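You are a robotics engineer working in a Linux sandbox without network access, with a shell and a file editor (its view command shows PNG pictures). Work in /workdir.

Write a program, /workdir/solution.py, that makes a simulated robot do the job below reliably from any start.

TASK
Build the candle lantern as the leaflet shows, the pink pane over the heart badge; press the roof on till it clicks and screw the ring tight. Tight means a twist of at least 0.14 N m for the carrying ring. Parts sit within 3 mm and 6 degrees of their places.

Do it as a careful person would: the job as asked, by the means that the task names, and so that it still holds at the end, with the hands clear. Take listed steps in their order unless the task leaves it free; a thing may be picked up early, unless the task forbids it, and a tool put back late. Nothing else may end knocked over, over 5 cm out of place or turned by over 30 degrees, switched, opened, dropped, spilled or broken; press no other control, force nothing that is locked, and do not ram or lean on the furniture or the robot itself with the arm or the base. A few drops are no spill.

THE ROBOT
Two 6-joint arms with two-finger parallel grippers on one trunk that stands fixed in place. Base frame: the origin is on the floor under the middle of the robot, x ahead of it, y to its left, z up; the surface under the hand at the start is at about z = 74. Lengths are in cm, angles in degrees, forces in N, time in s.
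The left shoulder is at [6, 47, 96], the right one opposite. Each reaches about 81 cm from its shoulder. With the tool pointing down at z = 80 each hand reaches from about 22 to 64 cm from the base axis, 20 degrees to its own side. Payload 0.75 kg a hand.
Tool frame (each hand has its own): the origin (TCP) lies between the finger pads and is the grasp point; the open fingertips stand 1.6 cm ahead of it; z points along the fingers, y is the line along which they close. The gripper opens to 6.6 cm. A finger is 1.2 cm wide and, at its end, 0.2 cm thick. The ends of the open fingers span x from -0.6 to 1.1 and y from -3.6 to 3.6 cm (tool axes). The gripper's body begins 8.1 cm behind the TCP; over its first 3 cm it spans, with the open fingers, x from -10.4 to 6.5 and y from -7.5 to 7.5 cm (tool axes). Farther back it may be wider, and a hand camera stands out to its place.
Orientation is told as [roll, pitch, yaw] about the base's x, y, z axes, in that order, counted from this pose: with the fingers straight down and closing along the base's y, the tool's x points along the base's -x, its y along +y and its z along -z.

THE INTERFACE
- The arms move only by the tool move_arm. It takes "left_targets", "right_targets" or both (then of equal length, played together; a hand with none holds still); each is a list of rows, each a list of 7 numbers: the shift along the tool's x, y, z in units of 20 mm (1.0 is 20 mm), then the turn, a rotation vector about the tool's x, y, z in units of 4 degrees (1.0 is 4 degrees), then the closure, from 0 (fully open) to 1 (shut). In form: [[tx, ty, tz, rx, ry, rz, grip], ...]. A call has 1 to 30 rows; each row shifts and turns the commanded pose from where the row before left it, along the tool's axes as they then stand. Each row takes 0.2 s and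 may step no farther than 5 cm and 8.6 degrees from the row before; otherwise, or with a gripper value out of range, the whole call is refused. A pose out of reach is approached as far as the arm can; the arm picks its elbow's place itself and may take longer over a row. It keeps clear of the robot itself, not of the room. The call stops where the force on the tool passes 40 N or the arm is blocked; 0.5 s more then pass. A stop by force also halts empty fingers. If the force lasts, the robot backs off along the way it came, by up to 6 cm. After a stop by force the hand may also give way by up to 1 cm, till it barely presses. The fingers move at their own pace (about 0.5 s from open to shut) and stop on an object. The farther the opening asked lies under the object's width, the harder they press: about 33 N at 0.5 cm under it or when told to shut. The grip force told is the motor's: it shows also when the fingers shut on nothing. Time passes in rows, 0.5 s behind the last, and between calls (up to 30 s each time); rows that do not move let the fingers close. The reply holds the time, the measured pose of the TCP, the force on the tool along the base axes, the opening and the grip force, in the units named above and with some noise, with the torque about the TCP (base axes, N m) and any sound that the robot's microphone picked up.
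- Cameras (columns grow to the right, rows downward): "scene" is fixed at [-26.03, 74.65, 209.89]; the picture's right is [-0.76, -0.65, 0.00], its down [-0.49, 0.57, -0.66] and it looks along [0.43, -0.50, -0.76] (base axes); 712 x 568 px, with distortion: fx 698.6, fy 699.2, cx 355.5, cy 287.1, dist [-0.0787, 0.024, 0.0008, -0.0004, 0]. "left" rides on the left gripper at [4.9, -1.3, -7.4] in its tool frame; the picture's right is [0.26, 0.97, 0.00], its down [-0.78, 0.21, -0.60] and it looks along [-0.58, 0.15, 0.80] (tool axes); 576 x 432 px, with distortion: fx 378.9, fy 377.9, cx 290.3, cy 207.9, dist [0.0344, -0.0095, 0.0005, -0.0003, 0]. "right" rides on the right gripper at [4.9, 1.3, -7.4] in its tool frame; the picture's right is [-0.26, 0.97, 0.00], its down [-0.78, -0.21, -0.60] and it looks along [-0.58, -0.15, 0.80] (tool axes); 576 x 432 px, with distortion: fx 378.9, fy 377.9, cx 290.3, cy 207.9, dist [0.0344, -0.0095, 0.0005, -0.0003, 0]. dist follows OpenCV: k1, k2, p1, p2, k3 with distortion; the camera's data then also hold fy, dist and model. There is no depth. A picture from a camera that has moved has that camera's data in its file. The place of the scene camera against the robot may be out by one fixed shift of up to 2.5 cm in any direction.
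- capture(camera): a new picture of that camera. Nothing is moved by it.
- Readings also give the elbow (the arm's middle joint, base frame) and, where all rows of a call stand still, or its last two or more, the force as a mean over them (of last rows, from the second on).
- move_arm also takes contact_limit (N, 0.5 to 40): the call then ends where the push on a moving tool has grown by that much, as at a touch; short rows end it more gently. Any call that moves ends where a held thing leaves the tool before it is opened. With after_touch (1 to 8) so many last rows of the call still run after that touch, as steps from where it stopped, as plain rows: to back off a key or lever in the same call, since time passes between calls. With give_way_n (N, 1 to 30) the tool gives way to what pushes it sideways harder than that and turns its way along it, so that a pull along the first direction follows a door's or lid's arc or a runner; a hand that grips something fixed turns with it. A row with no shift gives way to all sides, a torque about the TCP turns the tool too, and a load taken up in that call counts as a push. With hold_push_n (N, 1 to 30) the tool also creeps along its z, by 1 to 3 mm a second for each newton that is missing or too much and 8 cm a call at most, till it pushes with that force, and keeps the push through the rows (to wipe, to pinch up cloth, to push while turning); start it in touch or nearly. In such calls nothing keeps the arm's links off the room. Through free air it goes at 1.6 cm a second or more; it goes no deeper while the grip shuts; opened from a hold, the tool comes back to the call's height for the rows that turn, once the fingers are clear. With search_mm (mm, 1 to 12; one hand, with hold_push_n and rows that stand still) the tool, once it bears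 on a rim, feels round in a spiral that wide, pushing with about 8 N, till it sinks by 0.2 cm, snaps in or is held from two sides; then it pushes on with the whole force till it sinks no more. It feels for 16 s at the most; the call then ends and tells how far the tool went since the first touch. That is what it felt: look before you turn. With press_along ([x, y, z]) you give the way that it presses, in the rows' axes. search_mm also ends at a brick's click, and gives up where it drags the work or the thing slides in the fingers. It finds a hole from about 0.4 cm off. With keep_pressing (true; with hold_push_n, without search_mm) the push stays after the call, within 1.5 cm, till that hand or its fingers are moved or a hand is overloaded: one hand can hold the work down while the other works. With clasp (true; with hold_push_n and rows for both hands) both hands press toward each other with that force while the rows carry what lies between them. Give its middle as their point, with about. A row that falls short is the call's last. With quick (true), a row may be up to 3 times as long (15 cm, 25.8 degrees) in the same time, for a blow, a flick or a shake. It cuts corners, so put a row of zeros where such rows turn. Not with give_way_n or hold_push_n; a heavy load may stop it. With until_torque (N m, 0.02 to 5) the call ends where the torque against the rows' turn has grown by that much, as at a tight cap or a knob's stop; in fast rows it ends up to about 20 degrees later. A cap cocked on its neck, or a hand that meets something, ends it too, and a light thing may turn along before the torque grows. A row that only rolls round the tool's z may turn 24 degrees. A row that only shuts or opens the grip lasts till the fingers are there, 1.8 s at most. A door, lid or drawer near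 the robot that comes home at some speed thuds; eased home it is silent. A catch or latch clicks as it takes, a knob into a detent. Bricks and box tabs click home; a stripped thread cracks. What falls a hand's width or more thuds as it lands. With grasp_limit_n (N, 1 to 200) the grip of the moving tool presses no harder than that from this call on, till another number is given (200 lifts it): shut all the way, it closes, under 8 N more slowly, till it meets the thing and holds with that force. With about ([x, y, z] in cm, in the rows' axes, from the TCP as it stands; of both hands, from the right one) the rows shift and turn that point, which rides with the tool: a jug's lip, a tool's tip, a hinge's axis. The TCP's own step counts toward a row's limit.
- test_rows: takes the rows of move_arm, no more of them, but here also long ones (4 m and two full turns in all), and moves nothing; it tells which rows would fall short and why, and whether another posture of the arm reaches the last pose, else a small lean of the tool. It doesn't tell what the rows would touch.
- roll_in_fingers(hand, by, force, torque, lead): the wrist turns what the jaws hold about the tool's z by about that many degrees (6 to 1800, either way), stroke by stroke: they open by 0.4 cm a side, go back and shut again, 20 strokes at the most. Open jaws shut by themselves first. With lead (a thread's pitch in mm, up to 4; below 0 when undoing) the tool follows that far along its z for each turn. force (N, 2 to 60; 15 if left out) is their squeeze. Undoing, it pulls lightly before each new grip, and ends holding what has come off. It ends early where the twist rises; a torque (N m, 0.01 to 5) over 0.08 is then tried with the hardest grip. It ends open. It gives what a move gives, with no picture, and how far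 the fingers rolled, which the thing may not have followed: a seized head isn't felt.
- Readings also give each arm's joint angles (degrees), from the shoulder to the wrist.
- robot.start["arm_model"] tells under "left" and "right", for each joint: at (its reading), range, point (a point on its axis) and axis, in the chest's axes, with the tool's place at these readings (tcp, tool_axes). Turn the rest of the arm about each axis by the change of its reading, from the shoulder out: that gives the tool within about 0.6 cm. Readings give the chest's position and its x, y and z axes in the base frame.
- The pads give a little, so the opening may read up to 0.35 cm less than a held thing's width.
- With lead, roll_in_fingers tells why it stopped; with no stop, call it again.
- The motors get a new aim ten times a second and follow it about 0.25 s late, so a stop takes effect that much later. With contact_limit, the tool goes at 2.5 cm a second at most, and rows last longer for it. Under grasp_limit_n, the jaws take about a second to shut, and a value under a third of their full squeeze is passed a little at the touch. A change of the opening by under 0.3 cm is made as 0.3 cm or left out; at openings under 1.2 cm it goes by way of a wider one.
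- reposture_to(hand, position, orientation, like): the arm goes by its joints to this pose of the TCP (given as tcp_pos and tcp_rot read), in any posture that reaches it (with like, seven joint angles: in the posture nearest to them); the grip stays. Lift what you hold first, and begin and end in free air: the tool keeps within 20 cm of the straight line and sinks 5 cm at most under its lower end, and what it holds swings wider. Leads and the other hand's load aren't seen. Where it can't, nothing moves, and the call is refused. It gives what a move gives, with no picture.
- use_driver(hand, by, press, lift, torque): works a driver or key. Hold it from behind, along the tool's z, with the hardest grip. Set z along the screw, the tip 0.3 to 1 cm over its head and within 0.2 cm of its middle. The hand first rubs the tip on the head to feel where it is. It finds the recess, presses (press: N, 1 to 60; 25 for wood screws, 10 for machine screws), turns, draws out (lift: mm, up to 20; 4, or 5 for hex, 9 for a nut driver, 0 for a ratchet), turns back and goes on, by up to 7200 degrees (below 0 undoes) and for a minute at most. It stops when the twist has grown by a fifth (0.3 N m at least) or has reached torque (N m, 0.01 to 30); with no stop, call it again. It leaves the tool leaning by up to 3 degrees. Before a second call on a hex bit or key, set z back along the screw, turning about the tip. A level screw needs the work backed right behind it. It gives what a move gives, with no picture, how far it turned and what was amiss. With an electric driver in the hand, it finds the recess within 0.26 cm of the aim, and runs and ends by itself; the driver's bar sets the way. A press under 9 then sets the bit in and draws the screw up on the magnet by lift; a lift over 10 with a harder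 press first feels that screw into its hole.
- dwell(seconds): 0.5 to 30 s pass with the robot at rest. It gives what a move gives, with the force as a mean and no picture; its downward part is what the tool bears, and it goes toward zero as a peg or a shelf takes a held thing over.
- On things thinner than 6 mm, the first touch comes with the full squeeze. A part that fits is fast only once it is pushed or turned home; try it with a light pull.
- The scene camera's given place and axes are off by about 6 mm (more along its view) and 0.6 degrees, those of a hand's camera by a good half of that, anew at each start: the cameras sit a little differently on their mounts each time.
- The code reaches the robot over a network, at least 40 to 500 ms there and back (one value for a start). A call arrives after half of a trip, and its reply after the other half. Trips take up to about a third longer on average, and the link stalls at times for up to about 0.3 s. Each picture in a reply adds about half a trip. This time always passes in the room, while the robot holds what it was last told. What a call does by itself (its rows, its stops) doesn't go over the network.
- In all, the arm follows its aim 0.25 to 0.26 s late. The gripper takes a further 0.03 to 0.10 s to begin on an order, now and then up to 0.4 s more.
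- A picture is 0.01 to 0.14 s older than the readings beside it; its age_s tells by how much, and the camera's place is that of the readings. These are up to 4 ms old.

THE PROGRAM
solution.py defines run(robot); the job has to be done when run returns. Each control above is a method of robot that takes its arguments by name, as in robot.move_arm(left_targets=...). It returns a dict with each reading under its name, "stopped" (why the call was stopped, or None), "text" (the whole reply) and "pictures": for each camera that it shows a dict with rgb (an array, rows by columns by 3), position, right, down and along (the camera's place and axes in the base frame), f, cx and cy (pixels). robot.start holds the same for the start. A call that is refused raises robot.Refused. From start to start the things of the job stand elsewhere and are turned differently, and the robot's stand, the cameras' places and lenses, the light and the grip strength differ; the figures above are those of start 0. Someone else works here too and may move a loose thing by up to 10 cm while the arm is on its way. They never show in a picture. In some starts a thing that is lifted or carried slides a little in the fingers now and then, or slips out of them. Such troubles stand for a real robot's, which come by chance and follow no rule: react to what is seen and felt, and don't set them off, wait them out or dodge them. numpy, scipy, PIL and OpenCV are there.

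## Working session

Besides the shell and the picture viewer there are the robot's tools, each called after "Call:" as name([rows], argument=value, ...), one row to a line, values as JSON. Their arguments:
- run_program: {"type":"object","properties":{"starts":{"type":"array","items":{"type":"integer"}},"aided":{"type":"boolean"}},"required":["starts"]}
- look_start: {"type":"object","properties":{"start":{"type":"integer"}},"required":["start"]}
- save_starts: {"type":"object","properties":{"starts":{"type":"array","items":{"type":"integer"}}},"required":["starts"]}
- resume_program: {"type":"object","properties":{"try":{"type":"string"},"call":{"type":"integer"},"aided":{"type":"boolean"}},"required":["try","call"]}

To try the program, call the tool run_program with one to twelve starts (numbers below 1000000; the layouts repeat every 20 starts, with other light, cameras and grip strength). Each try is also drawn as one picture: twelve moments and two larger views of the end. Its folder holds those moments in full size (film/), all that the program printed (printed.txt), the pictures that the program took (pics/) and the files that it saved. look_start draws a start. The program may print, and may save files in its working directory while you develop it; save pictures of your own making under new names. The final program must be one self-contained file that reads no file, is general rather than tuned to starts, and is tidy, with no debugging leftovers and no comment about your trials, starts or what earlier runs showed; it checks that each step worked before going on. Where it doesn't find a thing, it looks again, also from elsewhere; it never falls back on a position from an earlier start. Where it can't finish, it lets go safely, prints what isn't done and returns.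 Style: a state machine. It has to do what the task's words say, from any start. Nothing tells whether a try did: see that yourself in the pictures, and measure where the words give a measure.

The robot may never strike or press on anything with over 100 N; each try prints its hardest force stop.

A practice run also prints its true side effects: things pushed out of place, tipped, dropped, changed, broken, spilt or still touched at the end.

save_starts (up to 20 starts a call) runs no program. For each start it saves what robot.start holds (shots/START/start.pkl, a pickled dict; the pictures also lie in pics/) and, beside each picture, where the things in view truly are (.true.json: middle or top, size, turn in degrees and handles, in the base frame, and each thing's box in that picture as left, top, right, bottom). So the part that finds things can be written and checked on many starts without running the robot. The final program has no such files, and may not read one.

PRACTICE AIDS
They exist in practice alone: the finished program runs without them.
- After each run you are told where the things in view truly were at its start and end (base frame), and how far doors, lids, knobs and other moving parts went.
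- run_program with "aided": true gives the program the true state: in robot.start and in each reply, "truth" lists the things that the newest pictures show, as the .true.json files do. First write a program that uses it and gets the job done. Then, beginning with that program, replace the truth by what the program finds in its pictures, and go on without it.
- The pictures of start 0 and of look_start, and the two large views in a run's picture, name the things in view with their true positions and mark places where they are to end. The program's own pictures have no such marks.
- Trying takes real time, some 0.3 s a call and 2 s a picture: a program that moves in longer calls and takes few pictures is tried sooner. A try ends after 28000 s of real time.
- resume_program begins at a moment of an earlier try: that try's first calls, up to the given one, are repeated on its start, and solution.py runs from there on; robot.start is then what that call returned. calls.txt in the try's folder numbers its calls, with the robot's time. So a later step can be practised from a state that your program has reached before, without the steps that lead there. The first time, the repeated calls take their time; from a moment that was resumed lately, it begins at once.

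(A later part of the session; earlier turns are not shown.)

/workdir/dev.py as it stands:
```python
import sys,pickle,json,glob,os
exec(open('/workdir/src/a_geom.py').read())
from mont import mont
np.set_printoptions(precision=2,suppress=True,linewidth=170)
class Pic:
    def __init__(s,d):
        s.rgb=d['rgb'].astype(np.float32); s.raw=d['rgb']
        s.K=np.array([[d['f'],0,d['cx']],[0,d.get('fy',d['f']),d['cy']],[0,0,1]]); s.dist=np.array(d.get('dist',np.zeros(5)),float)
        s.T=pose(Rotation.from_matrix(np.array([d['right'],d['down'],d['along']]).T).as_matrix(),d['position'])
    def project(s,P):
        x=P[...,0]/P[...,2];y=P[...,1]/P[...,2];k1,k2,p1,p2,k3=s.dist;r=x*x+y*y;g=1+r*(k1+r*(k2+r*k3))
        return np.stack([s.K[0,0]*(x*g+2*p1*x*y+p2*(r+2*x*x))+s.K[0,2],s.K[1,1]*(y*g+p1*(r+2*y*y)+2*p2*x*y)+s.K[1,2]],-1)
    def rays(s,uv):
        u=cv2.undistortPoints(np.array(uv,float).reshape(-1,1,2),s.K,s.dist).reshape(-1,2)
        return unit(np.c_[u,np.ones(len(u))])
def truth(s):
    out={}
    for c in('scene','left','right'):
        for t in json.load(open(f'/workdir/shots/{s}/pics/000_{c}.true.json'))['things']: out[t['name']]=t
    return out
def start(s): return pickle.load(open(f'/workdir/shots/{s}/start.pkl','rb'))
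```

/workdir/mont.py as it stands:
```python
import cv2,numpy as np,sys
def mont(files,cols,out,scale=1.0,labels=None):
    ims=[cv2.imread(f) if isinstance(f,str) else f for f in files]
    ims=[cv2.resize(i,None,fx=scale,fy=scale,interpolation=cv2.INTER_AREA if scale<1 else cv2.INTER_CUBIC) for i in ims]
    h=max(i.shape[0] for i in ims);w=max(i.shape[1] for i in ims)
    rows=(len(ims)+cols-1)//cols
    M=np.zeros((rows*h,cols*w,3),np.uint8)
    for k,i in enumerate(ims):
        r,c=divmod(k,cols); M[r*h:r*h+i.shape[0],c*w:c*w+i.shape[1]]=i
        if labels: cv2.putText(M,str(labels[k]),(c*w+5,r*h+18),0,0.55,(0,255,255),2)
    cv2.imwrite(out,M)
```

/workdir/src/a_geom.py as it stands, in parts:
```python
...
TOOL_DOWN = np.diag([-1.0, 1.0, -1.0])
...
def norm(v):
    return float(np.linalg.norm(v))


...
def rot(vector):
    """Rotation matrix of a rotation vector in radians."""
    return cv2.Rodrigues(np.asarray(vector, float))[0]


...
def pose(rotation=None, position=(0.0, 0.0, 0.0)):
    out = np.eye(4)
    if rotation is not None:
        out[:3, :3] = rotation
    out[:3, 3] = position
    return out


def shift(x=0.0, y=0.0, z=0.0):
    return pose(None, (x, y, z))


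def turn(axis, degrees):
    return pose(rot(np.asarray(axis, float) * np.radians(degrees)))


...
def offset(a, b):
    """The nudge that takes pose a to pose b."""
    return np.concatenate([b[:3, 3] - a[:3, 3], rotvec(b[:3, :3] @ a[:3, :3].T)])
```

Call:
run_program(starts=[2,12], aided=true)

```text
start 2: the program ran to its end; ended at 125 s after 108 calls; force stops 0; side effects: none; picture: runs/003_start2/film.png
truly, at the start (base frame, cm): lantern frame middle [31.9, -0.7, 79.9], turned 95.0 degrees; cream lantern candle middle [43.6, -14.6, 75.9], turned -162.0 degrees; pink pane middle [38.8, 15.9, 80.3], turned -104.0 degrees; yellow pane middle [29.1, 18.3, 80.3], turned -104.0 degrees; blue pane middle [43.6, 14.6, 80.3], turned -104.0 degrees; green pane middle [33.9, 17.1, 80.3], turned -104.0 degrees; lantern roof middle [46.1, -39.0, 78.1], turned -122.0 degrees; carrying ring middle [29.2, -28.5, 75.9], turned -82.0 degrees; pane board middle [36.4, 16.5, 75.5], turned -104.0 degrees; roof board middle [38.6, -30.7, 75.0], turned -73.0 degrees
truly, at the end (base frame, cm): lantern frame middle [31.9, -0.7, 79.9], turned 95.0 degrees; cream lantern candle middle [43.6, -14.6, 75.9], turned -162.0 degrees; pink pane middle [38.8, 15.9, 80.3], turned -104.0 degrees; yellow pane middle [29.1, 18.3, 80.3], turned -104.0 degrees; blue pane middle [43.6, 14.6, 80.3], turned -104.0 degrees; green pane middle [33.9, 17.1, 80.3], turned -104.0 degrees; lantern roof middle [46.1, -39.0, 78.1], turned -122.0 degrees; carrying ring middle [29.2, -28.5, 75.9], turned -82.0 degrees; pane board middle [36.4, 16.5, 75.5], turned -104.0 degrees; roof board middle [38.6, -30.7, 75.0], turned -73.0 degrees; lantern leaflet middle [67.1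, -13.7, 87.3], turned -96.0 degrees
left 0 6.59 0.1 83.7
left 0.2 5.3 0.1 85.1
left 0.4 4.01 0.0 86.6
left 0.6 2.6 0.1 88.0
left 0.8 1.29 0.0 89.5
left 1.0 0.0 25.5 91.0
right 0 6.59 0.0 96.9
right 0.2 5.3 0.1 98.4
right 0.4 4.01 0.0 99.8
right 0.6 2.6 0.0 101.2
right 0.8 1.29 0.1 102.5
right 1.0 0.0 25.4 104.0
left cmd [ 32.   8. 100.] [0. 0. 0.] err [ 0.76 -0.47  0.4 ] [ 2.3 -0.  -5.6] F [-5.0, 7.0, -2.2] J [56.4, 25.6, 0.0, 64.6, -1.3, 91.7, 50.8] None [] t 109.1 dt 3.5
right cmd [ 36. -25. 100.] [0. 0. 0.] err [-0.4  -0.42  0.07] [ 0.   0.4 -0.1] F [-4.6, -4.4, -1.4] J [35.9, 2.6, 0.0, 98.3, 0.2, 79.5, 35.9] None [] t 110.9 dt 2.1
right cmd [ 36. -20. 100.] [  0. -50.  90.] err [-0.44 -0.02  0.  ] [0.  0.4 0.2] F [-4.5, -1.1, -0.9] J [21.5, -1.8, 0.0, 118.2, 57.6, 57.9, -98.7] None [] t 114.6 dt 3.4
left cmd [ 32.   8. 100.] [0. 0. 0.] err [ 0.82 -0.61  0.47] [ 2.2 -0.  -5.6] F [-3.9, 4.9, -1.6] J [56.5, 25.9, 0.0, 64.1, -1.3, 91.8, 50.8] None [] t 115.4 dt 1.7
left cmd [ 32.   8. 100.] [  0.   0. -45.] err [ 0.84 -0.71  0.39] [ 2.  -0.2 -4.9] F [-2.6, 3.2, -0.2] J [56.5, 26.0, 0.0, 64.0, -1.3, 91.6, 6.5] None [] t 117.7 dt 2.1
left cmd [ 32.   8. 100.] [  0.   0. -90.] err [ 0.85 -0.68  0.4 ] [ 2.2 -0.1 -5. ] F [-2.2, 2.8, -1.5] J [56.5, 26.0, 0.0, 64.0, -1.4, 91.7, -38.6] None [] t 120.0 dt 2.3
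left cmd [ 32.   8. 100.] [   0.    0. -135.] err [ 0.8  -0.72  0.41] [ 2.2  0.1 -5.3] F [-4.8, 6.5, -2.7] J [56.5, 26.1, 0.0, 63.9, -1.2, 91.9, -83.9] None [] t 122.3 dt 2.3
left cmd [ 32.   8. 100.] [  0.   0. -60.] err [ 0.78 -0.71  0.37] [ 2.3  0.2 -6. ] F [-2.8, 5.2, -1.0] J [56.5, 26.1, 0.0, 63.9, -1.2, 91.9, -9.5] None [] t 125.3 dt 3.6

start 12: the program ran to its end; ended at 126 s after 123 calls; force stops 0; side effects: none; picture: runs/003_start12/film.png
truly, at the start (base frame, cm): lantern frame middle [34.0, 0.6, 79.9], turned -107.0 degrees; cream lantern candle middle [50.3, -26.6, 76.9], turned 53.0 degrees; pink pane middle [42.5, 21.3, 80.3], turned -92.0 degrees; yellow pane middle [32.5, 21.6, 80.3], turned -92.0 degrees; blue pane middle [47.5, 21.2, 80.3], turned -92.0 degrees; green pane middle [37.5, 21.5, 80.3], turned -92.0 degrees; lantern roof middle [31.8, -22.5, 78.3], turned -108.0 degrees; carrying ring middle [44.1, -38.4, 75.1], turned 49.0 degrees; pane board middle [40.0, 21.4, 75.5], turned -92.0 degrees; roof board middle [37.0, -29.1, 75.0], turned -77.0 degrees
truly, at the end (base frame, cm): lantern frame middle [34.0, 0.6, 79.9], turned -107.0 degrees; cream lantern candle middle [50.3, -26.6, 76.9], turned 53.0 degrees; pink pane middle [42.5, 21.3, 80.3], turned -92.0 degrees; yellow pane middle [32.5, 21.6, 80.3], turned -92.0 degrees; blue pane middle [47.5, 21.2, 80.3], turned -92.0 degrees; green pane middle [37.5, 21.5, 80.3], turned -92.0 degrees; lantern roof middle [31.8, -22.5, 78.3], turned -108.0 degrees; carrying ring middle [44.1, -38.4, 75.1], turned 49.0 degrees; pane board middle [40.0, 21.4, 75.5], turned -92.0 degrees; roof board middle [37.0, -29.1, 75.0], turned -77.0 degrees; lantern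 leaflet middle [67.3, -14.7, 87.3], turned -85.0 degrees
.85  4.85 97.6 ] [0. 0. 0.] err [-0.14  0.09 -0.55] [ 0.7  0.2 -0.3] F [-4.4, 4.5, -3.2] J [57.7, 30.0, 0.0, 63.8, -0.1, 86.9, 57.3] None [] t 114.0 dt 0.8
left cmd [32.85  4.85 97.75] [0. 0. 0.] err [-0.15  0.08 -0.53] [ 0.7  0.3 -0.3] F [-1.5, 2.9, -1.9] J [57.7, 30.0, 0.0, 63.5, -0.1, 87.3, 57.3] None [] t 114.9 dt 0.9
left cmd [32.85  4.85 97.9 ] [0. 0. 0.] err [-0.16  0.1  -0.6 ] [ 0.8  0.3 -0.3] F [-2.0, 4.1, -2.5] J [57.7, 30.0, 0.0, 63.4, -0.1, 87.5, 57.3] None [] t 115.7 dt 0.9
left cmd [32.85  4.85 98.05] [0. 0. 0.] err [-0.15  0.1  -0.55] [ 0.8  0.3 -0.3] F [-3.1, 5.5, -2.9] J [57.7, 30.0, 0.0, 63.0, -0.1, 87.9, 57.3] None [] t 116.5 dt 0.9
left cmd [32.85  4.85 97.9 ] [0. 0. 0.] err [-0.13  0.08 -0.38] [ 0.7  0.3 -0.3] F [-2.0, 3.4, -1.8] J [57.7, 30.0, 0.0, 62.9, -0.1, 87.9, 57.3] None [] t 117.3 dt 1.6
left cmd [32.85  4.85 97.75] [0. 0. 0.] err [-0.08 -0.03 -0.22] [ 0.4  0.1 -0.3] F [0.6, -1.4, 0.1] J [57.7, 30.0, 0.0, 62.9, -0.1, 87.6, 57.3] None [] t 118.1 dt 0.9
left cmd [32.85  4.85 97.6 ] [0. 0. 0.] err [-0.04 -0.12 -0.07] [ 0.2 -0.1 -0.3] F [-0.2, -0.2, 0.1] J [57.7, 30.0, 0.0, 62.9, -0.1, 87.3, 57.3] None [] t 119.0 dt 1.0
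left cmd [32.85  4.85 97.45] [0. 0. 0.] err [ 0.   -0.16  0.07] [-0.  -0.2 -0.3] F [0.6, -1.4, 0.5] J [57.7, 30.0, 0.0, 62.9, -0.1, 87.1, 57.3] None [] t 119.8 dt 0.9
left cmd [32.85  4.85 97.3 ] [0. 0. 0.] err [ 0.03 -0.2   0.03] [-0.  -0.2 -0.3] F [2.0, -3.2, 3.2] J [57.7, 30.0, 0.0, 63.2, -0.1, 86.6, 57.3] None [] t 120.6 dt 1.0
left cmd [32.85  4.85 97.15] [0. 0. 0.] err [ 0.01 -0.18  0.07] [-0.1 -0.3 -0.3] F [1.8, -3.6, 3.4] J [57.7, 30.0, 0.0, 63.4, -0.1, 86.4, 57.4] None [] t 121.4 dt 0.7
left cmd [32.85  4.85 97.  ] [0. 0. 0.] err [-0.01 -0.16  0.01] [-0.  -0.2 -0.3] F [3.4, -3.9, 2.7] J [57.7, 30.0, 0.0, 63.9, -0.1, 86.1, 57.4] None [] t 122.2 dt 0.9
left cmd [32.85  4.85 96.85] [0. 0. 0.] err [ 0.01 -0.18  0.12] [-0.  -0.2 -0.3] F [1.2, -1.5, 2.7] J [57.7, 30.0, 0.0, 64.0, -0.1, 85.9, 57.4] None [] t 123.1 dt 1.0
left cmd [32.85  4.85 96.7 ] [0. 0. 0.] err [ 0.07 -0.22  0.23] [-0.2 -0.3 -0.3] F [2.1, -2.6, 2.2] J [57.7, 30.0, 0.0, 64.0, -0.1, 85.7, 57.4] None [] t 123.9 dt 1.5
left cmd [32.85  4.85 96.55] [0. 0. 0.] err [ 0.04 -0.19  0.15] [-0.1 -0.3 -0.3] F [0.7, -2.7, 2.5] J [57.7, 30.0, 0.0, 64.4, -0.1, 85.3, 57.4] None [] t 124.7 dt 0.9
left cmd [32.85  4.85 96.85] [0. 0. 0.] err [-0.04 -0.1  -0.12] [ 0.1 -0.1 -0.3] F [0.8, -1.2, -0.4] J [57.7, 30.0, 0.0, 64.4, -0.1, 85.6, 57.4] None [] t 125.5 dt 0.9
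```

```bash
cd /workdir; ls runs
```

```text
002_start0
003_start12
003_start2
```

```bash
cd /workdir; ls -la --time-style=full-iso runs/003_start*/printed.txt runs/003_start*/log.pkl; cat > t6.py <<'E'
from dev import *
def rd(r,h): return pose(Rotation.from_euler('xyz',r[h+'_tcp_rot'],degrees=True).as_matrix()@TOOL_DOWN,r[h+'_tcp_pos'])
log=pickle.load(open('runs/003_start2/log.pkl','rb'))
cmd={h:rd(log[0][2],h) for h in('left','right')}
for i,(n,k,r) in enumerate(log):
    if n!='move_arm': continue
    for h in cmd:
        if h+'_targets' in k:
            for row in k[h+'_targets']: cmd[h]=cmd[h]@pose(rot(np.radians(np.array(row[3:6])*4)),np.array(row[:3])*2)
            e=offset(cmd[h],rd(r,h))
            if h=='left' and i<82: print(i,len(k[h+'_targets']),e[:3],np.degrees(e[3:]),r[h+'_joint angles'],r['stopped'],[x for x in r if x not in log[1][2]])
pics=[(i,r['pictures']) for i,(n,k,r) in enumerate(log) if n=='capture']
L=[list(p.values())[0]['rgb'][::-1,::-1,::-1] for i,p in pics[-16:]]
mont([L[i] for i in (0,2,4,5,6,11)],3,'v/a.png',scale=.8)
mont([np.clip((x/255.)**.6*270,0,255).astype(np.uint8) for x in L[12:]],2,'v/b.png')
E
python3 t6.py; grep cmd runs/003_start12/printed.txt | cut -c10-150 | sed 's/\[0. 0. 0.\]//' | head -38
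```

```text
-rw-r--r-- 1 agent agent 25509336 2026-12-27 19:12:16.348728456 +0000 runs/003_start12/log.pkl
-rw-r--r-- 1 agent agent     9158 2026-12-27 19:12:16.336728456 +0000 runs/003_start12/printed.txt
-rw-r--r-- 1 agent agent 37384662 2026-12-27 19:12:28.284728960 +0000 runs/003_start2/log.pkl
-rw-r--r-- 1 agent agent     1632 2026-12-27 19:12:28.264728959 +0000 runs/003_start2/printed.txt
1 8 [ 0.21 -0.2  -0.08] [-0.4  0.3  0.1] [28.4, -19.9, 0.0, 106.7, 0.5, 93.2, 28.4] None []
3 10 [0.21 0.2  0.12] [ 0.44 -0.05 -0.35] [63.2, 32.0, 0.0, 61.9, 8.4, 83.5, 62.5] None []
5 4 [-0.   -0.02  0.05] [ 0.17 -0.27 -0.51] [54.1, 40.0, 0.0, 42.8, 23.1, 94.8, 84.6] None []
7 5 [ 0.16 -0.13 -0.67] [ 0.62  0.42 -0.38] [53.3, 17.4, 0.0, 85.0, 25.7, 57.3, 101.6] None []
9 5 [ 0.03  0.09 -0.06] [ 0.29  0.4  -0.35] [68.7, 37.7, 0.0, 54.9, -8.7, 75.4, 153.0] None []
11 4 [-0.47 -0.78 -1.14] [ 3.4   0.24 -6.08] [67.1, 32.2, 0.0, 65.3, -10.3, 66.5, 175.0] None ['left hand out of reach, approached as far as the arm can']
13 4 [-0.07 -0.87 -0.08] [ 2.69 -0.06 -5.02] [52.2, 31.4, 0.0, 59.5, 19.5, 74.3, 133.6] None []
15 4 [-0.16 -0.96  0.  ] [ 2.61  0.19 -5.4 ] [50.3, 32.7, 0.0, 58.8, 27.6, 80.2, 101.2] None []
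17 6 [-0.2   0.07  0.03] [ 2.05  0.1  -4.93] [66.7, 38.9, 0.0, 54.0, 2.2, 84.1, 87.3] None []
19 5 [-0.05  0.18 -0.16] [ 2.27 -0.04 -4.84] [70.8, 45.6, 0.0, 32.7, -0.4, 107.7, 59.2] None []
21 5 [-0.06 -0.34 -0.93] [ 3.12  0.26 -5.51] [69.2, 41.3, 0.0, 42.8, -2.2, 106.7, 24.2] None []
23 5 [ 0.41 -0.63  0.32] [ 2.32 -0.04 -5.02] [57.8, 46.0, 0.0, 34.7, 5.0, 113.3, -15.9] None []
25 5 [ 0.76 -1.   -0.64] [ 3.14  0.49 -5.51] [49.6, 39.9, 0.0, 56.0, 10.7, 93.2, -59.9] None []
27 6 [ 0.3  -0.68 -0.87] [ 2.64  0.87 -5.01] [66.2, 35.8, 0.0, 61.2, -16.7, 85.4, -73.7] None []
29 5 [ 0.3  -0.53 -0.83] [ 2.8   0.48 -5.03] [75.3, 30.7, 0.0, 66.1, -32.7, 82.2, -94.2] None []
31 7 [ 0.19 -1.3   0.15] [ 2.31 -0.15 -5.15] [49.1, 44.7, 0.0, 42.4, 11.1, 87.1, -156.2] None []
33 16 [ 1.78 -1.01  0.07] [ 2.11  0.19 -5.99] [52.6, 12.9, 0.0, 74.9, -1.2, 93.9, -43.5] None []
34 13 [ 1.63 -0.81  0.08] [ 2.53  0.48 -5.71] [52.6, 12.8, 0.0, 75.2, -1.2, 94.3, 46.7] None []
35 7 [ 3.54 -1.05  1.16] [ 1.4   0.03 -5.5 ] [27.9, -13.1, 0.0, 98.2, -1.2, 95.6, 22.3] None []
69 8 [ 2.84 -3.29  0.77] [ 1.42  1.01 -5.97] [21.8, -0.7, 0.0, 88.6, -15.5, 50.6, 20.6] None []
70 2 [ 2.99 -3.29  0.82] [ 1.63  0.9  -5.96] [21.8, -0.5, 0.0, 88.3, -15.7, 50.6, 20.6] None ['left_mean force', 'right_mean force']
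72 2 [ 3.03 -3.35  0.86] [ 1.33  0.72 -6.04] [21.7, -0.5, 0.0, 88.3, -15.4, 50.4, 20.5] None ['left_mean force', 'right_mean force']
74 2 [ 3.08 -3.24  0.91] [ 1.61  0.6  -5.85] [21.7, -0.5, 0.0, 88.2, -15.9, 50.4, 20.7] None ['left_mean force', 'right_mean force']
76 2 [ 3.04 -3.34  0.9 ] [ 1.19  0.83 -5.98] [21.6, -0.4, 0.0, 88.2, -15.2, 50.4, 20.4] None ['left_mean force', 'right_mean force']
78 2 [ 3.09 -3.2   0.93] [ 1.47  0.71 -5.8 ] [21.6, -0.4, 0.0, 88.2, -15.6, 50.4, 20.6] None ['left_mean force', 'right_mean force']
80 2 [ 3.13 -3.15  0.96] [ 1.61  0.6  -5.65] [21.6, -0.4, 0.0, 88.1, -15.9, 50.4, 20.8] None ['left_mean force', 'right_mean force']
[33.  5. 97.]  err [-0.17  0.08 -0.18] [ 0.3  0.1 -0.4] F [-4.3, 8.1, -3.1] J [57.4, 29.5, 0.0, 65.1, -0.1, 85.7, 57.0] None [] t 8
[33.15  5.   97.  ]  err [-0.25 -0.03 -0.19] [ 0.3 -0.  -0.4] F [-5.3, 8.1, -1.7] J [57.4, 29.8, 0.0, 64.5, -0.1, 85.9, 57.0] None 
[33.3  5.  97. ]  err [-0.37 -0.07 -0.17] [ 0.3 -0.  -0.4] F [-5.8, 8.0, -2.5] J [57.4, 29.9, 0.0, 64.3, -0.1, 86.0, 57.0] None [] 
[33.45  5.   97.  ]  err [-0.41 -0.15 -0.13] [ 0.2 -0.  -0.3] F [-6.0, 8.5, -1.7] J [57.4, 30.2, 0.0, 63.8, -0.1, 86.2, 57.0] None 
[33.6  5.  97. ]  err [-0.36 -0.19 -0.1 ] [ 0.2 -0.  -0.2] F [-6.4, 7.8, -1.7] J [57.2, 30.5, 0.0, 63.3, -0.1, 86.5, 57.0] None [] 
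[33.75  5.   97.  ]  err [-0.36 -0.11 -0.09] [ 0.2 -0.  -0.1] F [-5.8, 7.2, -2.5] J [57.0, 30.5, 0.0, 63.2, -0.1, 86.5, 56.9] None 
[33.9  5.  97. ]  err [-0.39 -0.05 -0.08] [ 0.2 -0.  -0.1] F [-6.0, 7.8, -2.1] J [56.8, 30.6, 0.0, 63.1, -0.1, 86.6, 56.7] None [] 
[34.05  5.   97.  ]  err [-0.39 -0.16 -0.09] [ 0.2 -0.  -0.1] F [-6.1, 7.7, -2.1] J [56.8, 31.0, 0.0, 62.3, -0.1, 86.9, 56.6] None 
[33.9  5.  97. ]  err [-0.22 -0.17 -0.09] [ 0.2 -0.  -0.1] F [-1.9, 2.2, 1.0] J [56.8, 31.0, 0.0, 62.3, -0.1, 86.9, 56.6] None [] t
[33.75  5.   97.  ]  err [-0.02 -0.24 -0.1 ] [ 0.1 -0.1 -0.1] F [2.9, -3.7, 1.8] J [56.8, 31.1, 0.0, 62.3, -0.1, 86.6, 56.6] None [
[33.6  5.  97. ]  err [ 0.05 -0.1  -0.44] [ 0.4  0.1 -0.1] F [2.2, -4.8, 0.7] J [56.8, 31.1, 0.0, 63.0, -0.1, 86.4, 56.6] None [] t
[33.45  5.   97.  ]  err [ 0.19 -0.08 -0.44] [ 0.4  0.1 -0.1] F [2.2, -3.2, -0.4] J [56.8, 31.1, 0.0, 63.0, -0.1, 86.4, 56.6] None 
[33.3  5.  97. ]  err [ 0.24 -0.16 -0.47] [ 0.4  0.1 -0.2] F [4.3, -6.2, 1.4] J [56.9, 31.1, 0.0, 63.0, -0.1, 86.4, 56.6] None [] t
[33.15  5.   97.  ]  err [ 0.22 -0.14 -0.69] [ 0.7  0.3 -0.3] F [5.2, -8.0, 0.6] J [57.0, 31.1, 0.0, 63.4, -0.1, 86.3, 56.8] None [
[33.  5. 97.]  err [ 0.29 -0.03 -0.86] [ 0.8  0.4 -0.2] F [6.5, -9.1, 1.0] J [57.1, 31.0, 0.0, 63.9, -0.1, 86.0, 56.8] None [] t 92
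[32.85  5.   97.  ]  err [ 0.24 -0.04 -0.85] [ 0.8  0.4 -0.2] F [5.6, -8.7, 1.2] J [57.2, 30.7, 0.0, 64.3, -0.1, 85.9, 57.0] None [
[32.7  5.  97. ]  err [ 0.28 -0.09 -0.84] [ 0.8  0.4 -0.3] F [6.3, -8.4, 1.1] J [57.4, 30.7, 0.0, 64.4, -0.1, 85.9, 57.1] None [] t
[32.55  5.   97.  ]  err [ 0.24 -0.08 -0.83] [ 0.8  0.3 -0.2] F [6.1, -8.9, 1.3] J [57.6, 30.4, 0.0, 64.8, -0.1, 85.7, 57.3] None [
[32.85  5.   97.  ]  err [-0.11 -0.03 -0.85] [ 1.   0.5 -0.2] F [-0.5, 1.0, -2.0] J [57.6, 30.4, 0.0, 64.8, -0.1, 85.9, 57.3] None 
[32.85  5.15 97.  ]  err [-0.11 -0.17 -0.83] [ 1.   0.5 -0.2] F [2.5, -4.0, -0.3] J [57.6, 30.4, 0.0, 64.8, -0.1, 85.9, 57.3] None 
[32.85  5.3  97.  ]  err [-0.11 -0.32 -0.88] [ 0.8  0.3 -0.2] F [5.2, -8.6, 0.0] J [57.6, 30.2, 0.0, 65.2, -0.1, 85.5, 57.3] None [
[32.85  5.45 97.  ]  err [-0.19 -0.36 -0.79] [ 0.8  0.3 -0.2] F [5.8, -8.9, 1.0] J [57.6, 29.9, 0.0, 65.6, -0.1, 85.4, 57.3] None [
[32.85  5.6  97.  ]  err [-0.14 -0.31 -0.76] [ 0.8  0.3 -0.1] F [5.6, -9.1, 0.3] J [57.4, 29.6, 0.0, 66.1, -0.1, 85.2, 57.3] None [
[32.85  5.75 97.  ]  err [-0.18 -0.34 -0.8 ] [ 0.8  0.3 -0.1] F [5.6, -9.2, 0.7] J [57.4, 29.3, 0.0, 66.6, -0.1, 85.0, 57.2] None [
[32.85  5.9  97.  ]  err [-0.2  -0.34 -0.78] [ 0.8  0.3 -0.1] F [5.2, -8.4, 1.5] J [57.3, 28.9, 0.0, 67.2, -0.1, 84.7, 57.2] None [
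[32.85  6.05 97.  ]  err [-0.1  -0.37 -0.8 ] [ 0.8  0.3 -0.1] F [5.4, -8.9, 0.6] J [57.1, 28.8, 0.0, 67.4, -0.1, 84.6, 57.0] None [
[32.85  5.9  97.  ]  err [-0.1  -0.21 -0.79] [ 0.8  0.3 -0.1] F [1.9, -3.9, -1.6] J [57.1, 28.8, 0.0, 67.4, -0.1, 84.6, 57.0] None 
[32.85  5.75 97.  ]  err [-0.11  0.01 -0.79] [ 0.9  0.4 -0.1] F [0.0, 1.3, -1.9] J [57.1, 28.8, 0.0, 67.4, -0.1, 84.8, 57.0] None [
[32.85  5.6  97.  ]  err [-0.11  0.17 -0.74] [ 0.9  0.4 -0.1] F [-2.8, 4.0, -2.7] J [57.1, 28.8, 0.0, 67.3, -0.1, 84.9, 57.0] None 
[32.85  5.45 97.  ]  err [-0.07  0.22 -0.53] [ 0.7  0.3 -0.1] F [-2.2, 5.4, -2.3] J [57.1, 28.8, 0.0, 67.0, -0.1, 85.0, 57.0] None 
[32.85  5.3  97.  ]  err [ 0.    0.23 -0.21] [ 0.4  0.1 -0.1] F [-4.1, 7.8, -1.8] J [57.1, 28.7, 0.0, 66.4, -0.1, 85.2, 57.0] None 
[32.85  5.15 97.  ]  err [ 0.01  0.22 -0.1 ] [ 0.2 -0.  -0.2] F [-4.7, 8.7, -1.6] J [57.2, 28.9, 0.0, 65.8, -0.1, 85.4, 57.0] None 
[32.85  5.   97.  ]  err [-0.03  0.25 -0.06] [ 0.3 -0.  -0.2] F [-4.3, 8.4, -2.3] J [57.3, 29.1, 0.0, 65.5, -0.1, 85.7, 57.1] None 
[32.85  4.85 97.  ]  err [ 0.01  0.25 -0.05] [ 0.3 -0.  -0.3] F [-4.3, 7.9, -2.0] J [57.4, 29.5, 0.0, 64.8, -0.1, 86.0, 57.1] None 
[32.85  4.7  97.  ]  err [ 0.02  0.23 -0.04] [ 0.3 -0.  -0.3] F [-5.0, 8.1, -1.9] J [57.5, 29.8, 0.0, 64.2, -0.1, 86.2, 57.2] None 
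[32.85  4.55 97.  ]  err [-0.03  0.22  0.03] [ 0.3 -0.  -0.3] F [-4.7, 8.4, -2.1] J [57.6, 30.0, 0.0, 63.9, -0.1, 86.3, 57.3] None 
[32.85  4.85 97.  ]  err [-0.01 -0.14  0.01] [ 0.1 -0.2 -0.3] F [1.8, -2.1, 1.8] J [57.6, 30.0, 0.0, 63.9, -0.1, 86.1, 57.3] None [
[32.85  4.85 97.15]  err [-0.02 -0.14 -0.15] [ 0.1 -0.2 -0.3] F [1.4, -1.4, 1.1] J [57.6, 30.0, 0.0, 63.9, -0.1, 86.1, 57.3] None [
```

View /workdir/v/a.png

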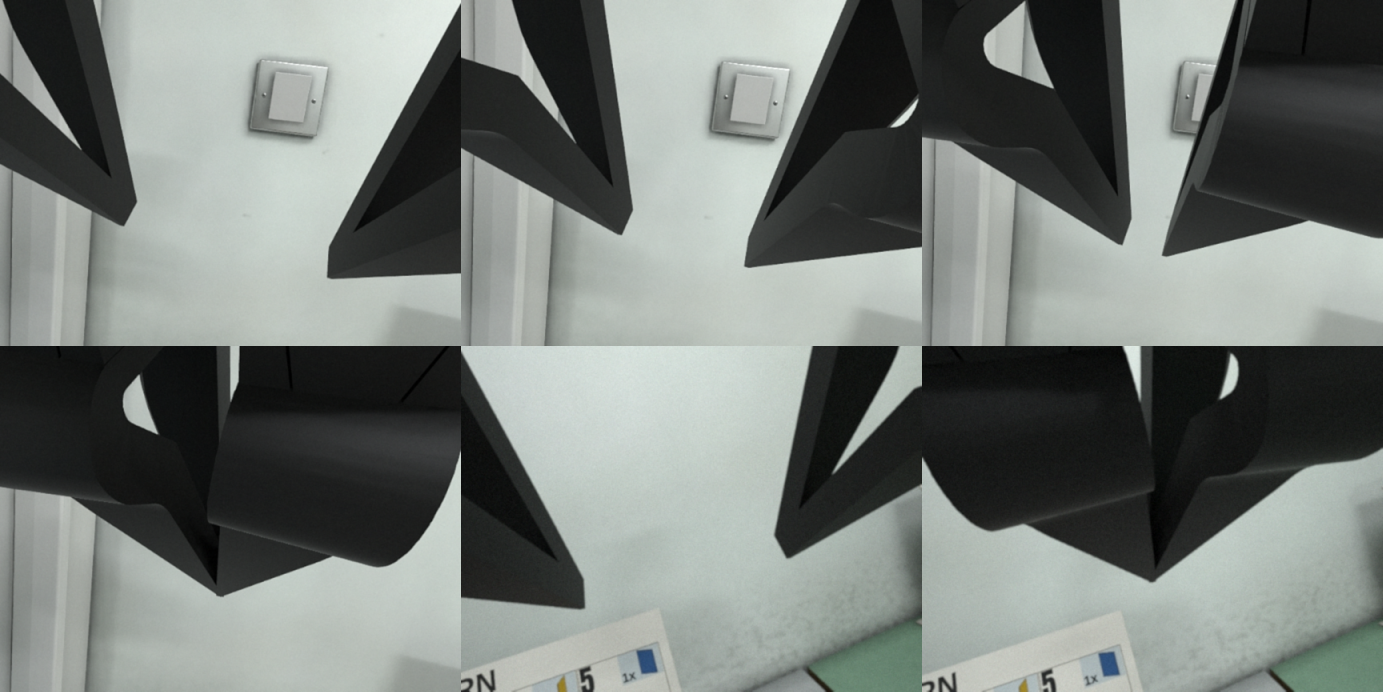

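View /workdir/v/b.png

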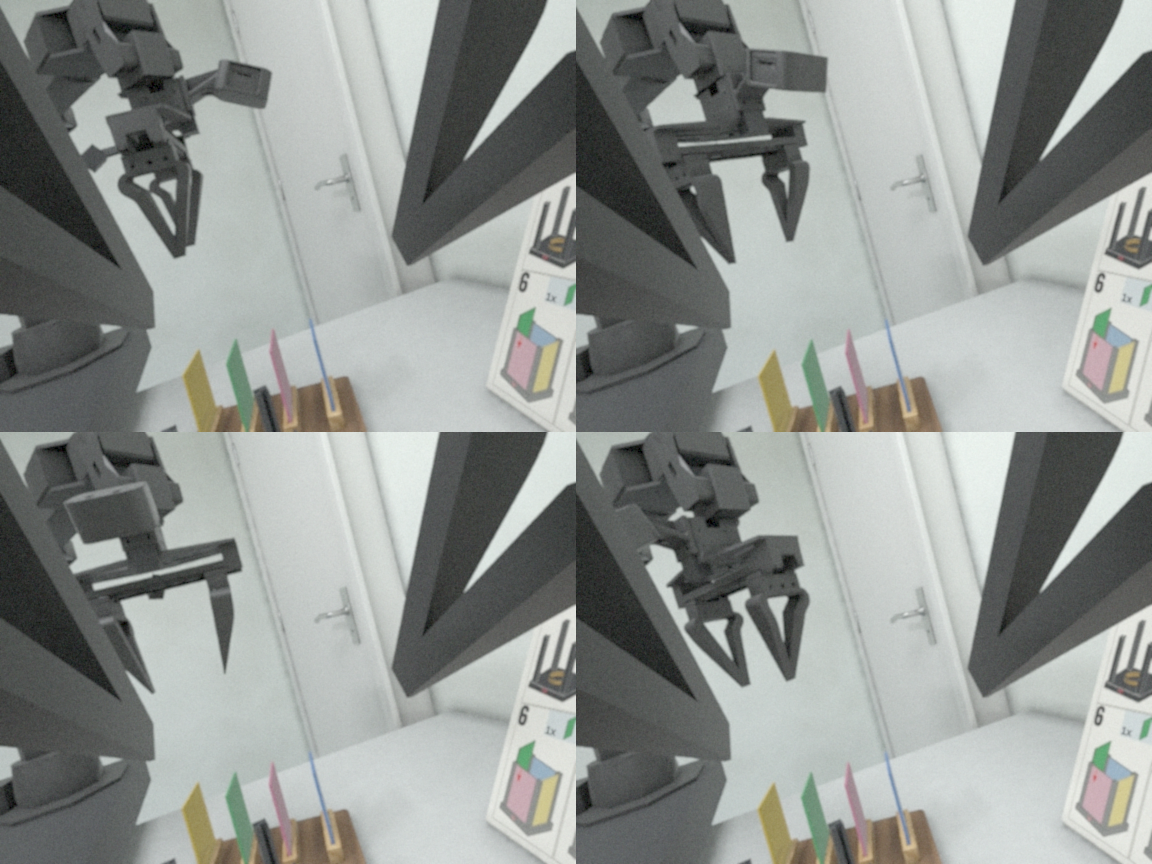

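```bash
cd /workdir
cat >> dev.py <<'E'
def rd(r,h): return pose(Rotation.from_euler('xyz',r[h+'_tcp_rot'],degrees=True).as_matrix()@TOOL_DOWN,r[h+'_tcp_pos'])
SH={'left':np.array([6,47,96.]),'right':np.array([6,-47,96.])}
def qread(r,h):
    q=np.array(r[h+'_joint angles'])[[0,1,3,4,5,6]]; return q*([-1,1,1,-1,1,-1] if h=='left' else 1)
def chain(h,q):
    out=[];T=pose(None,SH[h])
    for a,ax,l in zip(q,(Z,Y,Y,Z,Y,Z),((0,0,0),(5.955,0,30),(0,0,30),(0,0,0),(0,0,19.97),(0,0,0))):
        T=T@turn(ax,a); out.append((T[:3,3],T[:3,:3]@ax)); T=T@shift(*l)
    return T,out
def fk(h,q): return chain(h,q)[0]
def jac(h,q):
    T,ch=chain(h,q); return np.array([np.r_[np.cross(a,T[:3,3]-p),a] for p,a in ch]).T
def ik(h,T):
    w=T[:3,3]-19.97*T[:3,2]-SH[h]; q0=np.arctan2(w[1],w[0]); r=np.hypot(w[0],w[1]); d=norm(w); a=np.hypot(5.955,30); b=np.arctan2(5.955,30)
    e=np.arccos(np.clip((d*d-a*a-900)/(60*a),-1,1)); q1=np.arctan2(r,w[2])-np.arctan2(30*np.sin(e),a+30*np.cos(e))-b; q2=e+b
    M=(rot(Z*q0)@rot(Y*(q1+q2))).T@T[:3,:3]
    return np.degrees([q0,q1,q2,np.arctan2(M[1,2],M[0,2]),np.arccos(M[2,2]),np.arctan2(M[2,1],-M[2,0])])
E
cat > t7.py <<'E'
from dev import *
for run in('003_start12',):
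  log=pickle.load(open(f'runs/{run}/log.pkl','rb'))
  cmd={h:rd(log[0][2],h) for h in('left','right')}; qp={h:ik(h,cmd[h]) for h in cmd}; qcp=dict(qp)
  for i,(n,k,r) in enumerate(log):
    if n!='move_arm': continue
    for h in cmd:
        if h+'_targets' in k:
            for row in k[h+'_targets']: cmd[h]=cmd[h]@pose(rot(np.radians(np.array(row[3:6])*4)),np.array(row[:3])*2)
            q=ik(h,rd(r,h)); qc=ik(h,cmd[h])
            tau=jac(h,q).T@np.r_[np.array(r[h+'_contact_force'])/100,r[h+'_torque']]
            f=lambda v:' '.join('%6.2f'%x for x in v)
            if (h=='right' and i<60) or (i>68 and i<106): print(i,h[0],'dcmd',f(np.clip(qc-qcp[h],-9,9)[:5]),'|err',f(q-qc),'|tau',f(tau),[x[:22] for x in r if x not in log[1][2]])
            qp[h]=q;qcp[h]=qc
E
python3 t7.py
```

```text
2 r dcmd  -9.00  -9.00   9.00   0.03  -3.50 |err  -0.30  -0.02   0.40   0.39  -0.71  -0.18 |tau  -0.13  -0.09  -1.43  -0.04  -0.90   0.08 ['right joints allow a t']
36 r dcmd   9.00   9.00  -9.00   2.50  -9.00 |err  -0.26  -1.10   1.83   0.12  -0.38  -0.50 |tau  -0.10   0.32   1.81  -0.06   1.27  -0.03 ['right joints allow a t']
38 r dcmd  -9.00   9.00  -9.00   9.00   9.00 |err  -0.08  -0.47   0.76  -0.44   0.03  -0.63 |tau   0.88   0.71   2.24  -0.37   1.78  -0.07 ['right joints allow a t']
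40 r dcmd   9.00   9.00  -9.00  -9.00   6.80 |err  -0.11  -0.05   0.08   0.55   0.30  -0.38 |tau   0.25   1.40   2.65  -0.13   2.46  -0.04 ['right joints allow a t']
42 r dcmd  -2.09  -9.00   9.00   2.45  -9.00 |err   0.11   0.88  -0.44   0.33   0.54  -1.02 |tau   0.25  -0.15  -2.19   0.11  -1.37  -0.09 ['right joints allow a t']
44 r dcmd  -7.27   8.25  -9.00   6.53   9.00 |err   0.10  -0.36   0.58   0.00   0.01  -0.76 |tau   0.23   0.64   2.34  -0.34   1.53  -0.08 ['right joints allow a t']
46 r dcmd   6.77   9.00  -9.00  -9.00   9.00 |err  -0.16  -0.35   0.68   0.49  -0.03   0.46 |tau   0.76   1.04   2.39   0.12   1.95   0.06 ['right joints allow a t']
48 r dcmd   4.63   1.64  -1.46  -1.97   4.03 |err  -0.48  -0.12  -0.10   0.41   0.22   0.17 |tau   0.23   0.11   1.54   0.05   1.58   0.05 ['right joints allow a t']
50 r dcmd   0.77  -8.95   9.00   1.45  -9.00 |err  -0.53   1.49  -1.22  -0.22   0.87   0.30 |tau  -0.86   0.13  -2.27  -0.13  -2.06   0.08 ['right joints allow a t']
52 r dcmd   0.63  -1.40  -2.56  -0.66   9.00 |err  -0.41   1.13   0.51   0.15  -0.20   0.39 |tau  -0.47   1.60   0.68  -0.22  -0.28   0.06 ['right joints allow a t']
54 r dcmd  -5.72   0.84   0.88   2.61   4.78 |err   0.28   0.07  -0.46  -0.16   0.68   0.51 |tau   0.20   0.68   2.20  -0.19   1.55   0.05 ['right joints allow a t']
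56 r dcmd   9.00   9.00  -9.00  -9.00   9.00 |err  -0.25   0.34  -0.96   0.51   0.67   0.59 |tau  -0.16   1.18   2.38   0.09   2.21   0.04 ['right joints allow a t']
58 r dcmd  -9.00  -9.00   9.00   9.00  -9.00 |err  -0.17   1.09  -0.40  -0.11   0.14   0.40 |tau  -0.10  -0.94  -2.89   0.02  -2.27   0.09 ['right joints allow a t']
69 l dcmd  -9.00   9.00  -9.00   0.00  -7.53 |err  -0.15  -0.09   0.50   0.08  -0.10   0.25 |tau   0.32   1.41   2.91   0.10   1.77   0.05 []
70 l dcmd   0.14   0.19  -0.32  -0.00   0.13 |err  -0.33  -0.02   0.40   0.16  -0.13   0.06 |tau  -0.08   0.74   2.63  -0.08   1.90   0.03 []
71 l dcmd   0.14   0.19  -0.32  -0.00   0.13 |err  -0.46  -0.10   0.49   0.16  -0.14  -0.08 |tau  -0.31   1.11   2.87  -0.13   1.91   0.02 []
72 l dcmd   0.14   0.19  -0.32  -0.00   0.13 |err  -0.53  -0.07   0.37   0.11  -0.13  -0.24 |tau  -0.18   0.72   2.76  -0.14   2.03  -0.05 []
73 l dcmd   0.14   0.19  -0.33  -0.00   0.13 |err  -0.51   0.07   0.08   0.11   0.02  -0.31 |tau  -0.48   0.74   2.68  -0.27   1.97  -0.10 []
74 l dcmd   0.14   0.20  -0.33  -0.00   0.13 |err  -0.46  -0.10   0.34   0.11  -0.07  -0.36 |tau  -0.38   1.14   2.73  -0.23   1.80  -0.09 []
75 l dcmd   0.14   0.20  -0.33  -0.00   0.14 |err  -0.45  -0.26   0.59   0.11  -0.16  -0.35 |tau  -0.29   0.93   2.74  -0.21   1.92  -0.09 []
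76 l dcmd   0.14   0.20  -0.34  -0.00   0.14 |err  -0.51  -0.04   0.25   0.11  -0.04  -0.42 |tau  -0.35   0.91   2.70  -0.21   1.90  -0.09 []
77 l dcmd  -0.14  -0.20   0.34   0.00  -0.14 |err  -0.36   0.20  -0.17   0.11   0.13  -0.26 |tau  -0.17  -0.41   0.45  -0.10   0.70  -0.02 []
78 l dcmd  -0.14  -0.20   0.33   0.00  -0.14 |err  -0.22   0.49  -0.64   0.14   0.17  -0.13 |tau   0.19  -0.80  -1.49   0.05  -0.87   0.01 []
79 l dcmd  -0.14  -0.20   0.33   0.00  -0.13 |err  -0.07   0.66  -0.26   0.14  -0.01   0.02 |tau  -0.39  -0.38  -1.42  -0.20  -1.10  -0.01 []
80 l dcmd  -0.14  -0.19   0.33   0.00  -0.13 |err   0.08   0.80  -0.50   0.14   0.09   0.17 |tau   0.01   0.23  -0.73  -0.05  -0.77   0.03 []
81 l dcmd  -0.14  -0.19   0.32   0.00  -0.13 |err   0.08   1.02  -0.82   0.14   0.19   0.27 |tau   0.03  -0.61  -2.03   0.07  -1.45   0.08 []
82 l dcmd  -0.14  -0.19   0.32   0.00  -0.13 |err   0.07   1.29  -0.85   0.13   0.30   0.36 |tau  -0.09  -0.20  -2.23  -0.01  -1.83   0.09 []
83 l dcmd  -0.14  -0.19   0.32   0.00  -0.13 |err   0.22   1.31  -0.55   0.10   0.12   0.41 |tau   0.18  -0.42  -2.75   0.09  -2.17   0.07 []
84 l dcmd  -0.15  -0.19   0.31   0.00  -0.13 |err   0.17   1.26  -0.48   0.10   0.11   0.36 |tau  -0.03  -0.54  -2.64  -0.04  -2.01   0.03 []
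85 l dcmd  -0.15  -0.19   0.31   0.00  -0.12 |err   0.18   1.41  -0.74   0.10   0.22   0.47 |tau   0.35  -0.48  -2.64   0.16  -2.04   0.04 []
86 l dcmd  -0.15  -0.19   0.31   0.00  -0.12 |err   0.11   1.29  -0.56   0.18   0.10   0.30 |tau   0.10  -0.57  -2.77   0.03  -2.09   0.08 []
87 l dcmd   0.29   0.37  -0.62  -0.00   0.25 |err  -0.17   0.98  -0.01   0.12   0.14   0.02 |tau   0.05   0.91   0.75  -0.04   0.13   0.01 []
88 l dcmd   0.09  -0.29   0.49  -0.00  -0.19 |err  -0.26   1.25  -0.50   0.12   0.35  -0.06 |tau  -0.01   0.21  -0.93  -0.06  -0.89  -0.01 []
89 l dcmd   0.09  -0.29   0.48  -0.00  -0.19 |err  -0.38   1.33  -0.53   0.18   0.03  -0.19 |tau  -0.06   0.09  -2.21  -0.08  -1.93  -0.05 []
90 l dcmd   0.09  -0.29   0.48  -0.00  -0.19 |err  -0.48   1.29  -0.62   0.18   0.17  -0.29 |tau   0.12  -0.41  -2.66  -0.02  -2.06  -0.06 []
91 l dcmd   0.09  -0.29   0.47  -0.00  -0.19 |err  -0.40   1.24  -0.60   0.18   0.19  -0.32 |tau   0.01  -0.05  -2.46  -0.07  -2.06  -0.10 []
92 l dcmd   0.10  -0.28   0.47  -0.00  -0.18 |err  -0.46   1.26  -0.54   0.18   0.12  -0.38 |tau  -0.01  -0.29  -2.66  -0.09  -2.12  -0.11 []
93 l dcmd   0.10  -0.28   0.46  -0.00  -0.18 |err  -0.48   1.23  -0.52   0.18   0.13  -0.40 |tau   0.01  -0.68  -2.69  -0.03  -1.93  -0.09 []
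94 l dcmd   0.10  -0.28   0.46  -0.00  -0.18 |err  -0.41   1.41  -0.78   0.18   0.21  -0.32 |tau  -0.07  -0.23  -2.55  -0.07  -2.03  -0.08 []
95 l dcmd  -0.10   0.28  -0.46   0.00   0.18 |err  -0.31   1.10  -0.30   0.18   0.03  -0.22 |tau  -0.22   0.79  -0.54  -0.13  -0.88  -0.04 []
96 l dcmd  -0.10   0.28  -0.46   0.00   0.18 |err  -0.16   0.79   0.22   0.16  -0.04  -0.08 |tau   0.38   0.88   0.76   0.10   0.16  -0.03 []
97 l dcmd  -0.10   0.28  -0.47   0.00   0.18 |err  -0.06   0.47   0.65   0.16  -0.14   0.03 |tau  -0.09   1.25   1.86  -0.08   0.90   0.01 []
98 l dcmd  -0.09   0.29  -0.47   0.00   0.19 |err   0.02   0.20   0.69   0.13  -0.14   0.11 |tau   0.53   1.03   1.92   0.21   1.06   0.01 []
99 l dcmd  -0.09   0.29  -0.48   0.00   0.19 |err   0.09  -0.09   0.55   0.13  -0.07   0.18 |tau   0.35   0.75   2.46   0.15   1.68   0.04 []
100 l dcmd  -0.09   0.29  -0.48   0.00   0.19 |err   0.10  -0.26   0.62   0.11  -0.20   0.29 |tau   0.31   0.67   2.66   0.18   1.93   0.07 []
101 l dcmd  -0.09   0.29  -0.49   0.00   0.19 |err   0.06  -0.31   0.63   0.16  -0.07   0.25 |tau   0.38   0.96   2.69   0.19   1.78   0.08 []
102 l dcmd  -0.09   0.29  -0.49   0.00   0.20 |err   0.10  -0.26   0.54   0.16  -0.02   0.39 |tau   0.25   0.84   2.52   0.09   1.72   0.07 []
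103 l dcmd  -0.09   0.30  -0.50   0.00   0.20 |err   0.10  -0.22   0.44   0.16   0.03   0.38 |tau   0.00   0.81   2.63  -0.03   1.86   0.07 []
104 l dcmd  -0.09   0.30  -0.50   0.00   0.20 |err   0.04  -0.27   0.40   0.16   0.12   0.33 |tau   0.18   0.89   2.68   0.07   1.86   0.09 []
105 l dcmd   0.18  -0.60   1.00  -0.00  -0.40 |err  -0.18   0.24  -0.43   0.22   0.16   0.10 |tau   0.19  -0.84  -1.11   0.07  -0.51   0.01 []
```

```bash
cd /workdir
cat > t8.py <<'E'
from dev import *
def white(im):
    p=im[::4,::4].reshape(-1,3).astype(float)+1; l=p.mean(1); c=np.log(p[:,[0,2]]/p[:,[1]])
    k=(l>90)&(np.abs(c).max(1)<.25)
    m=np.median(c[k],0)
    for i in range(4):
        kk=k&(np.abs(c-m).max(1)<.035); m=c[kk].mean(0)
    return np.median(p[kk],0),kk.mean(),np.percentile(l[kk],[5,95])
for run in('002_start0','003_start12'):
  log=pickle.load(open(f'runs/{run}/log.pkl','rb'))
  for n,k,r in log[:50]:
    if n=='capture':
        for h,p in r['pictures'].items():
            w,f,pc=white(p['rgb']); print(run,h,w,(w/w[1]).round(3),round(f,2),pc)
for s in range(20):
    st=start(s); print(s,*[(white(st['pictures'][h]['rgb'])[0]) for h in('left','right','scene')])
E
python3 t8.py | awk 'NR%2==0 || NR>36'
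```

```text
002_start0 left [163. 167. 163.] [0.98 1.   0.98] 0.46 [113.33 196.97]
002_start0 left [152. 156. 152.] [0.97 1.   0.97] 0.41 [113.33 172.  ]
002_start0 left [154. 157. 154.] [0.98 1.   0.98] 0.49 [114.33 171.  ]
002_start0 left [157. 161. 158.] [0.97 1.   0.98] 0.5 [121.   170.67]
002_start0 left [189. 195. 186.] [0.97 1.   0.95] 0.63 [109.67 216.67]
002_start0 right [163. 164. 157.] [0.99 1.   0.96] 0.53 [126.   183.67]
002_start0 right [152. 153. 146.] [0.99 1.   0.95] 0.26 [116.33 184.  ]
003_start12 left [172. 174. 169.] [0.99 1.   0.97] 0.54 [126.33 235.33]
003_start12 left [172. 175. 170.] [0.98 1.   0.97] 0.46 [120.58 200.67]
003_start12 left [166. 168. 163.] [0.99 1.   0.97] 0.4 [113.67 192.33]
003_start12 left [156. 158. 154.] [0.99 1.   0.97] 0.43 [117.33 189.33]
003_start12 left [178. 180. 173.] [0.99 1.   0.96] 0.51 [118.   240.33]
003_start12 left [178. 180. 175.] [0.99 1.   0.97] 0.46 [104.67 214.33]
003_start12 left [178. 181. 175.] [0.98 1.   0.97] 0.52 [102.7  202.67]
003_start12 left [167. 169. 165.] [0.99 1.   0.98] 0.38 [ 98.   184.67]
003_start12 right [197. 190. 176.] [1.04 1.   0.93] 0.49 [112.33 210.67]
003_start12 right [191. 184. 171.] [1.04 1.   0.93] 0.55 [114.67 201.67]
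003_start12 right [180. 174. 161.] [1.03 1.   0.93] 0.47 [ 97.   190.33]
003_start12 right [194. 187. 174.] [1.04 1.   0.93] 0.47 [102.33 210.  ]
0 [154. 159. 154.] [158. 159. 153.] [159. 162. 155.]
1 [160. 164. 158.] [167. 168. 160.] [159. 159. 149.]
2 [166. 172. 169.] [166. 173. 171.] [150. 162. 162.]
3 [167. 169. 160.] [182. 179. 166.] [163. 160. 148.]
4 [163. 165. 159.] [162. 170. 172.] [183. 174. 163.]
5 [142. 142. 137.] [162. 167. 160.] [153. 156. 150.]
6 [153.5 155.  145. ] [193. 181. 168.] [159. 179. 180.]
7 [145. 149. 145.] [152. 151. 146.] [164. 165. 157.]
8 [149. 156. 153.] [179. 184. 178.] [152. 159. 154.]
9 [174. 177. 169.] [179. 177. 164.] [174. 176. 167.]
10 [148. 149. 144.] [167. 171. 165.] [160. 166. 161.]
11 [149. 158. 159.] [149. 156. 167.] [161. 172. 173.]
12 [171. 174. 167.] [202. 195. 180.] [148. 146. 137.]
13 [151. 152. 147.] [165. 170. 167.] [150. 154. 150.]
14 [132. 131. 126.] [155. 154. 146.] [162. 166. 163.]
15 [140. 139. 131.] [167. 168. 159.] [154. 157. 151.]
16 [152. 161. 159.] [167. 168. 163.] [156. 164. 169.]
17 [150. 153. 152.] [157. 160. 154.] [150. 157. 156.]
18 [146. 151. 143.] [164. 156. 155.] [165. 166. 156.]
19 [140. 151. 153.] [162. 170. 168.] [178. 187. 179.]
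```

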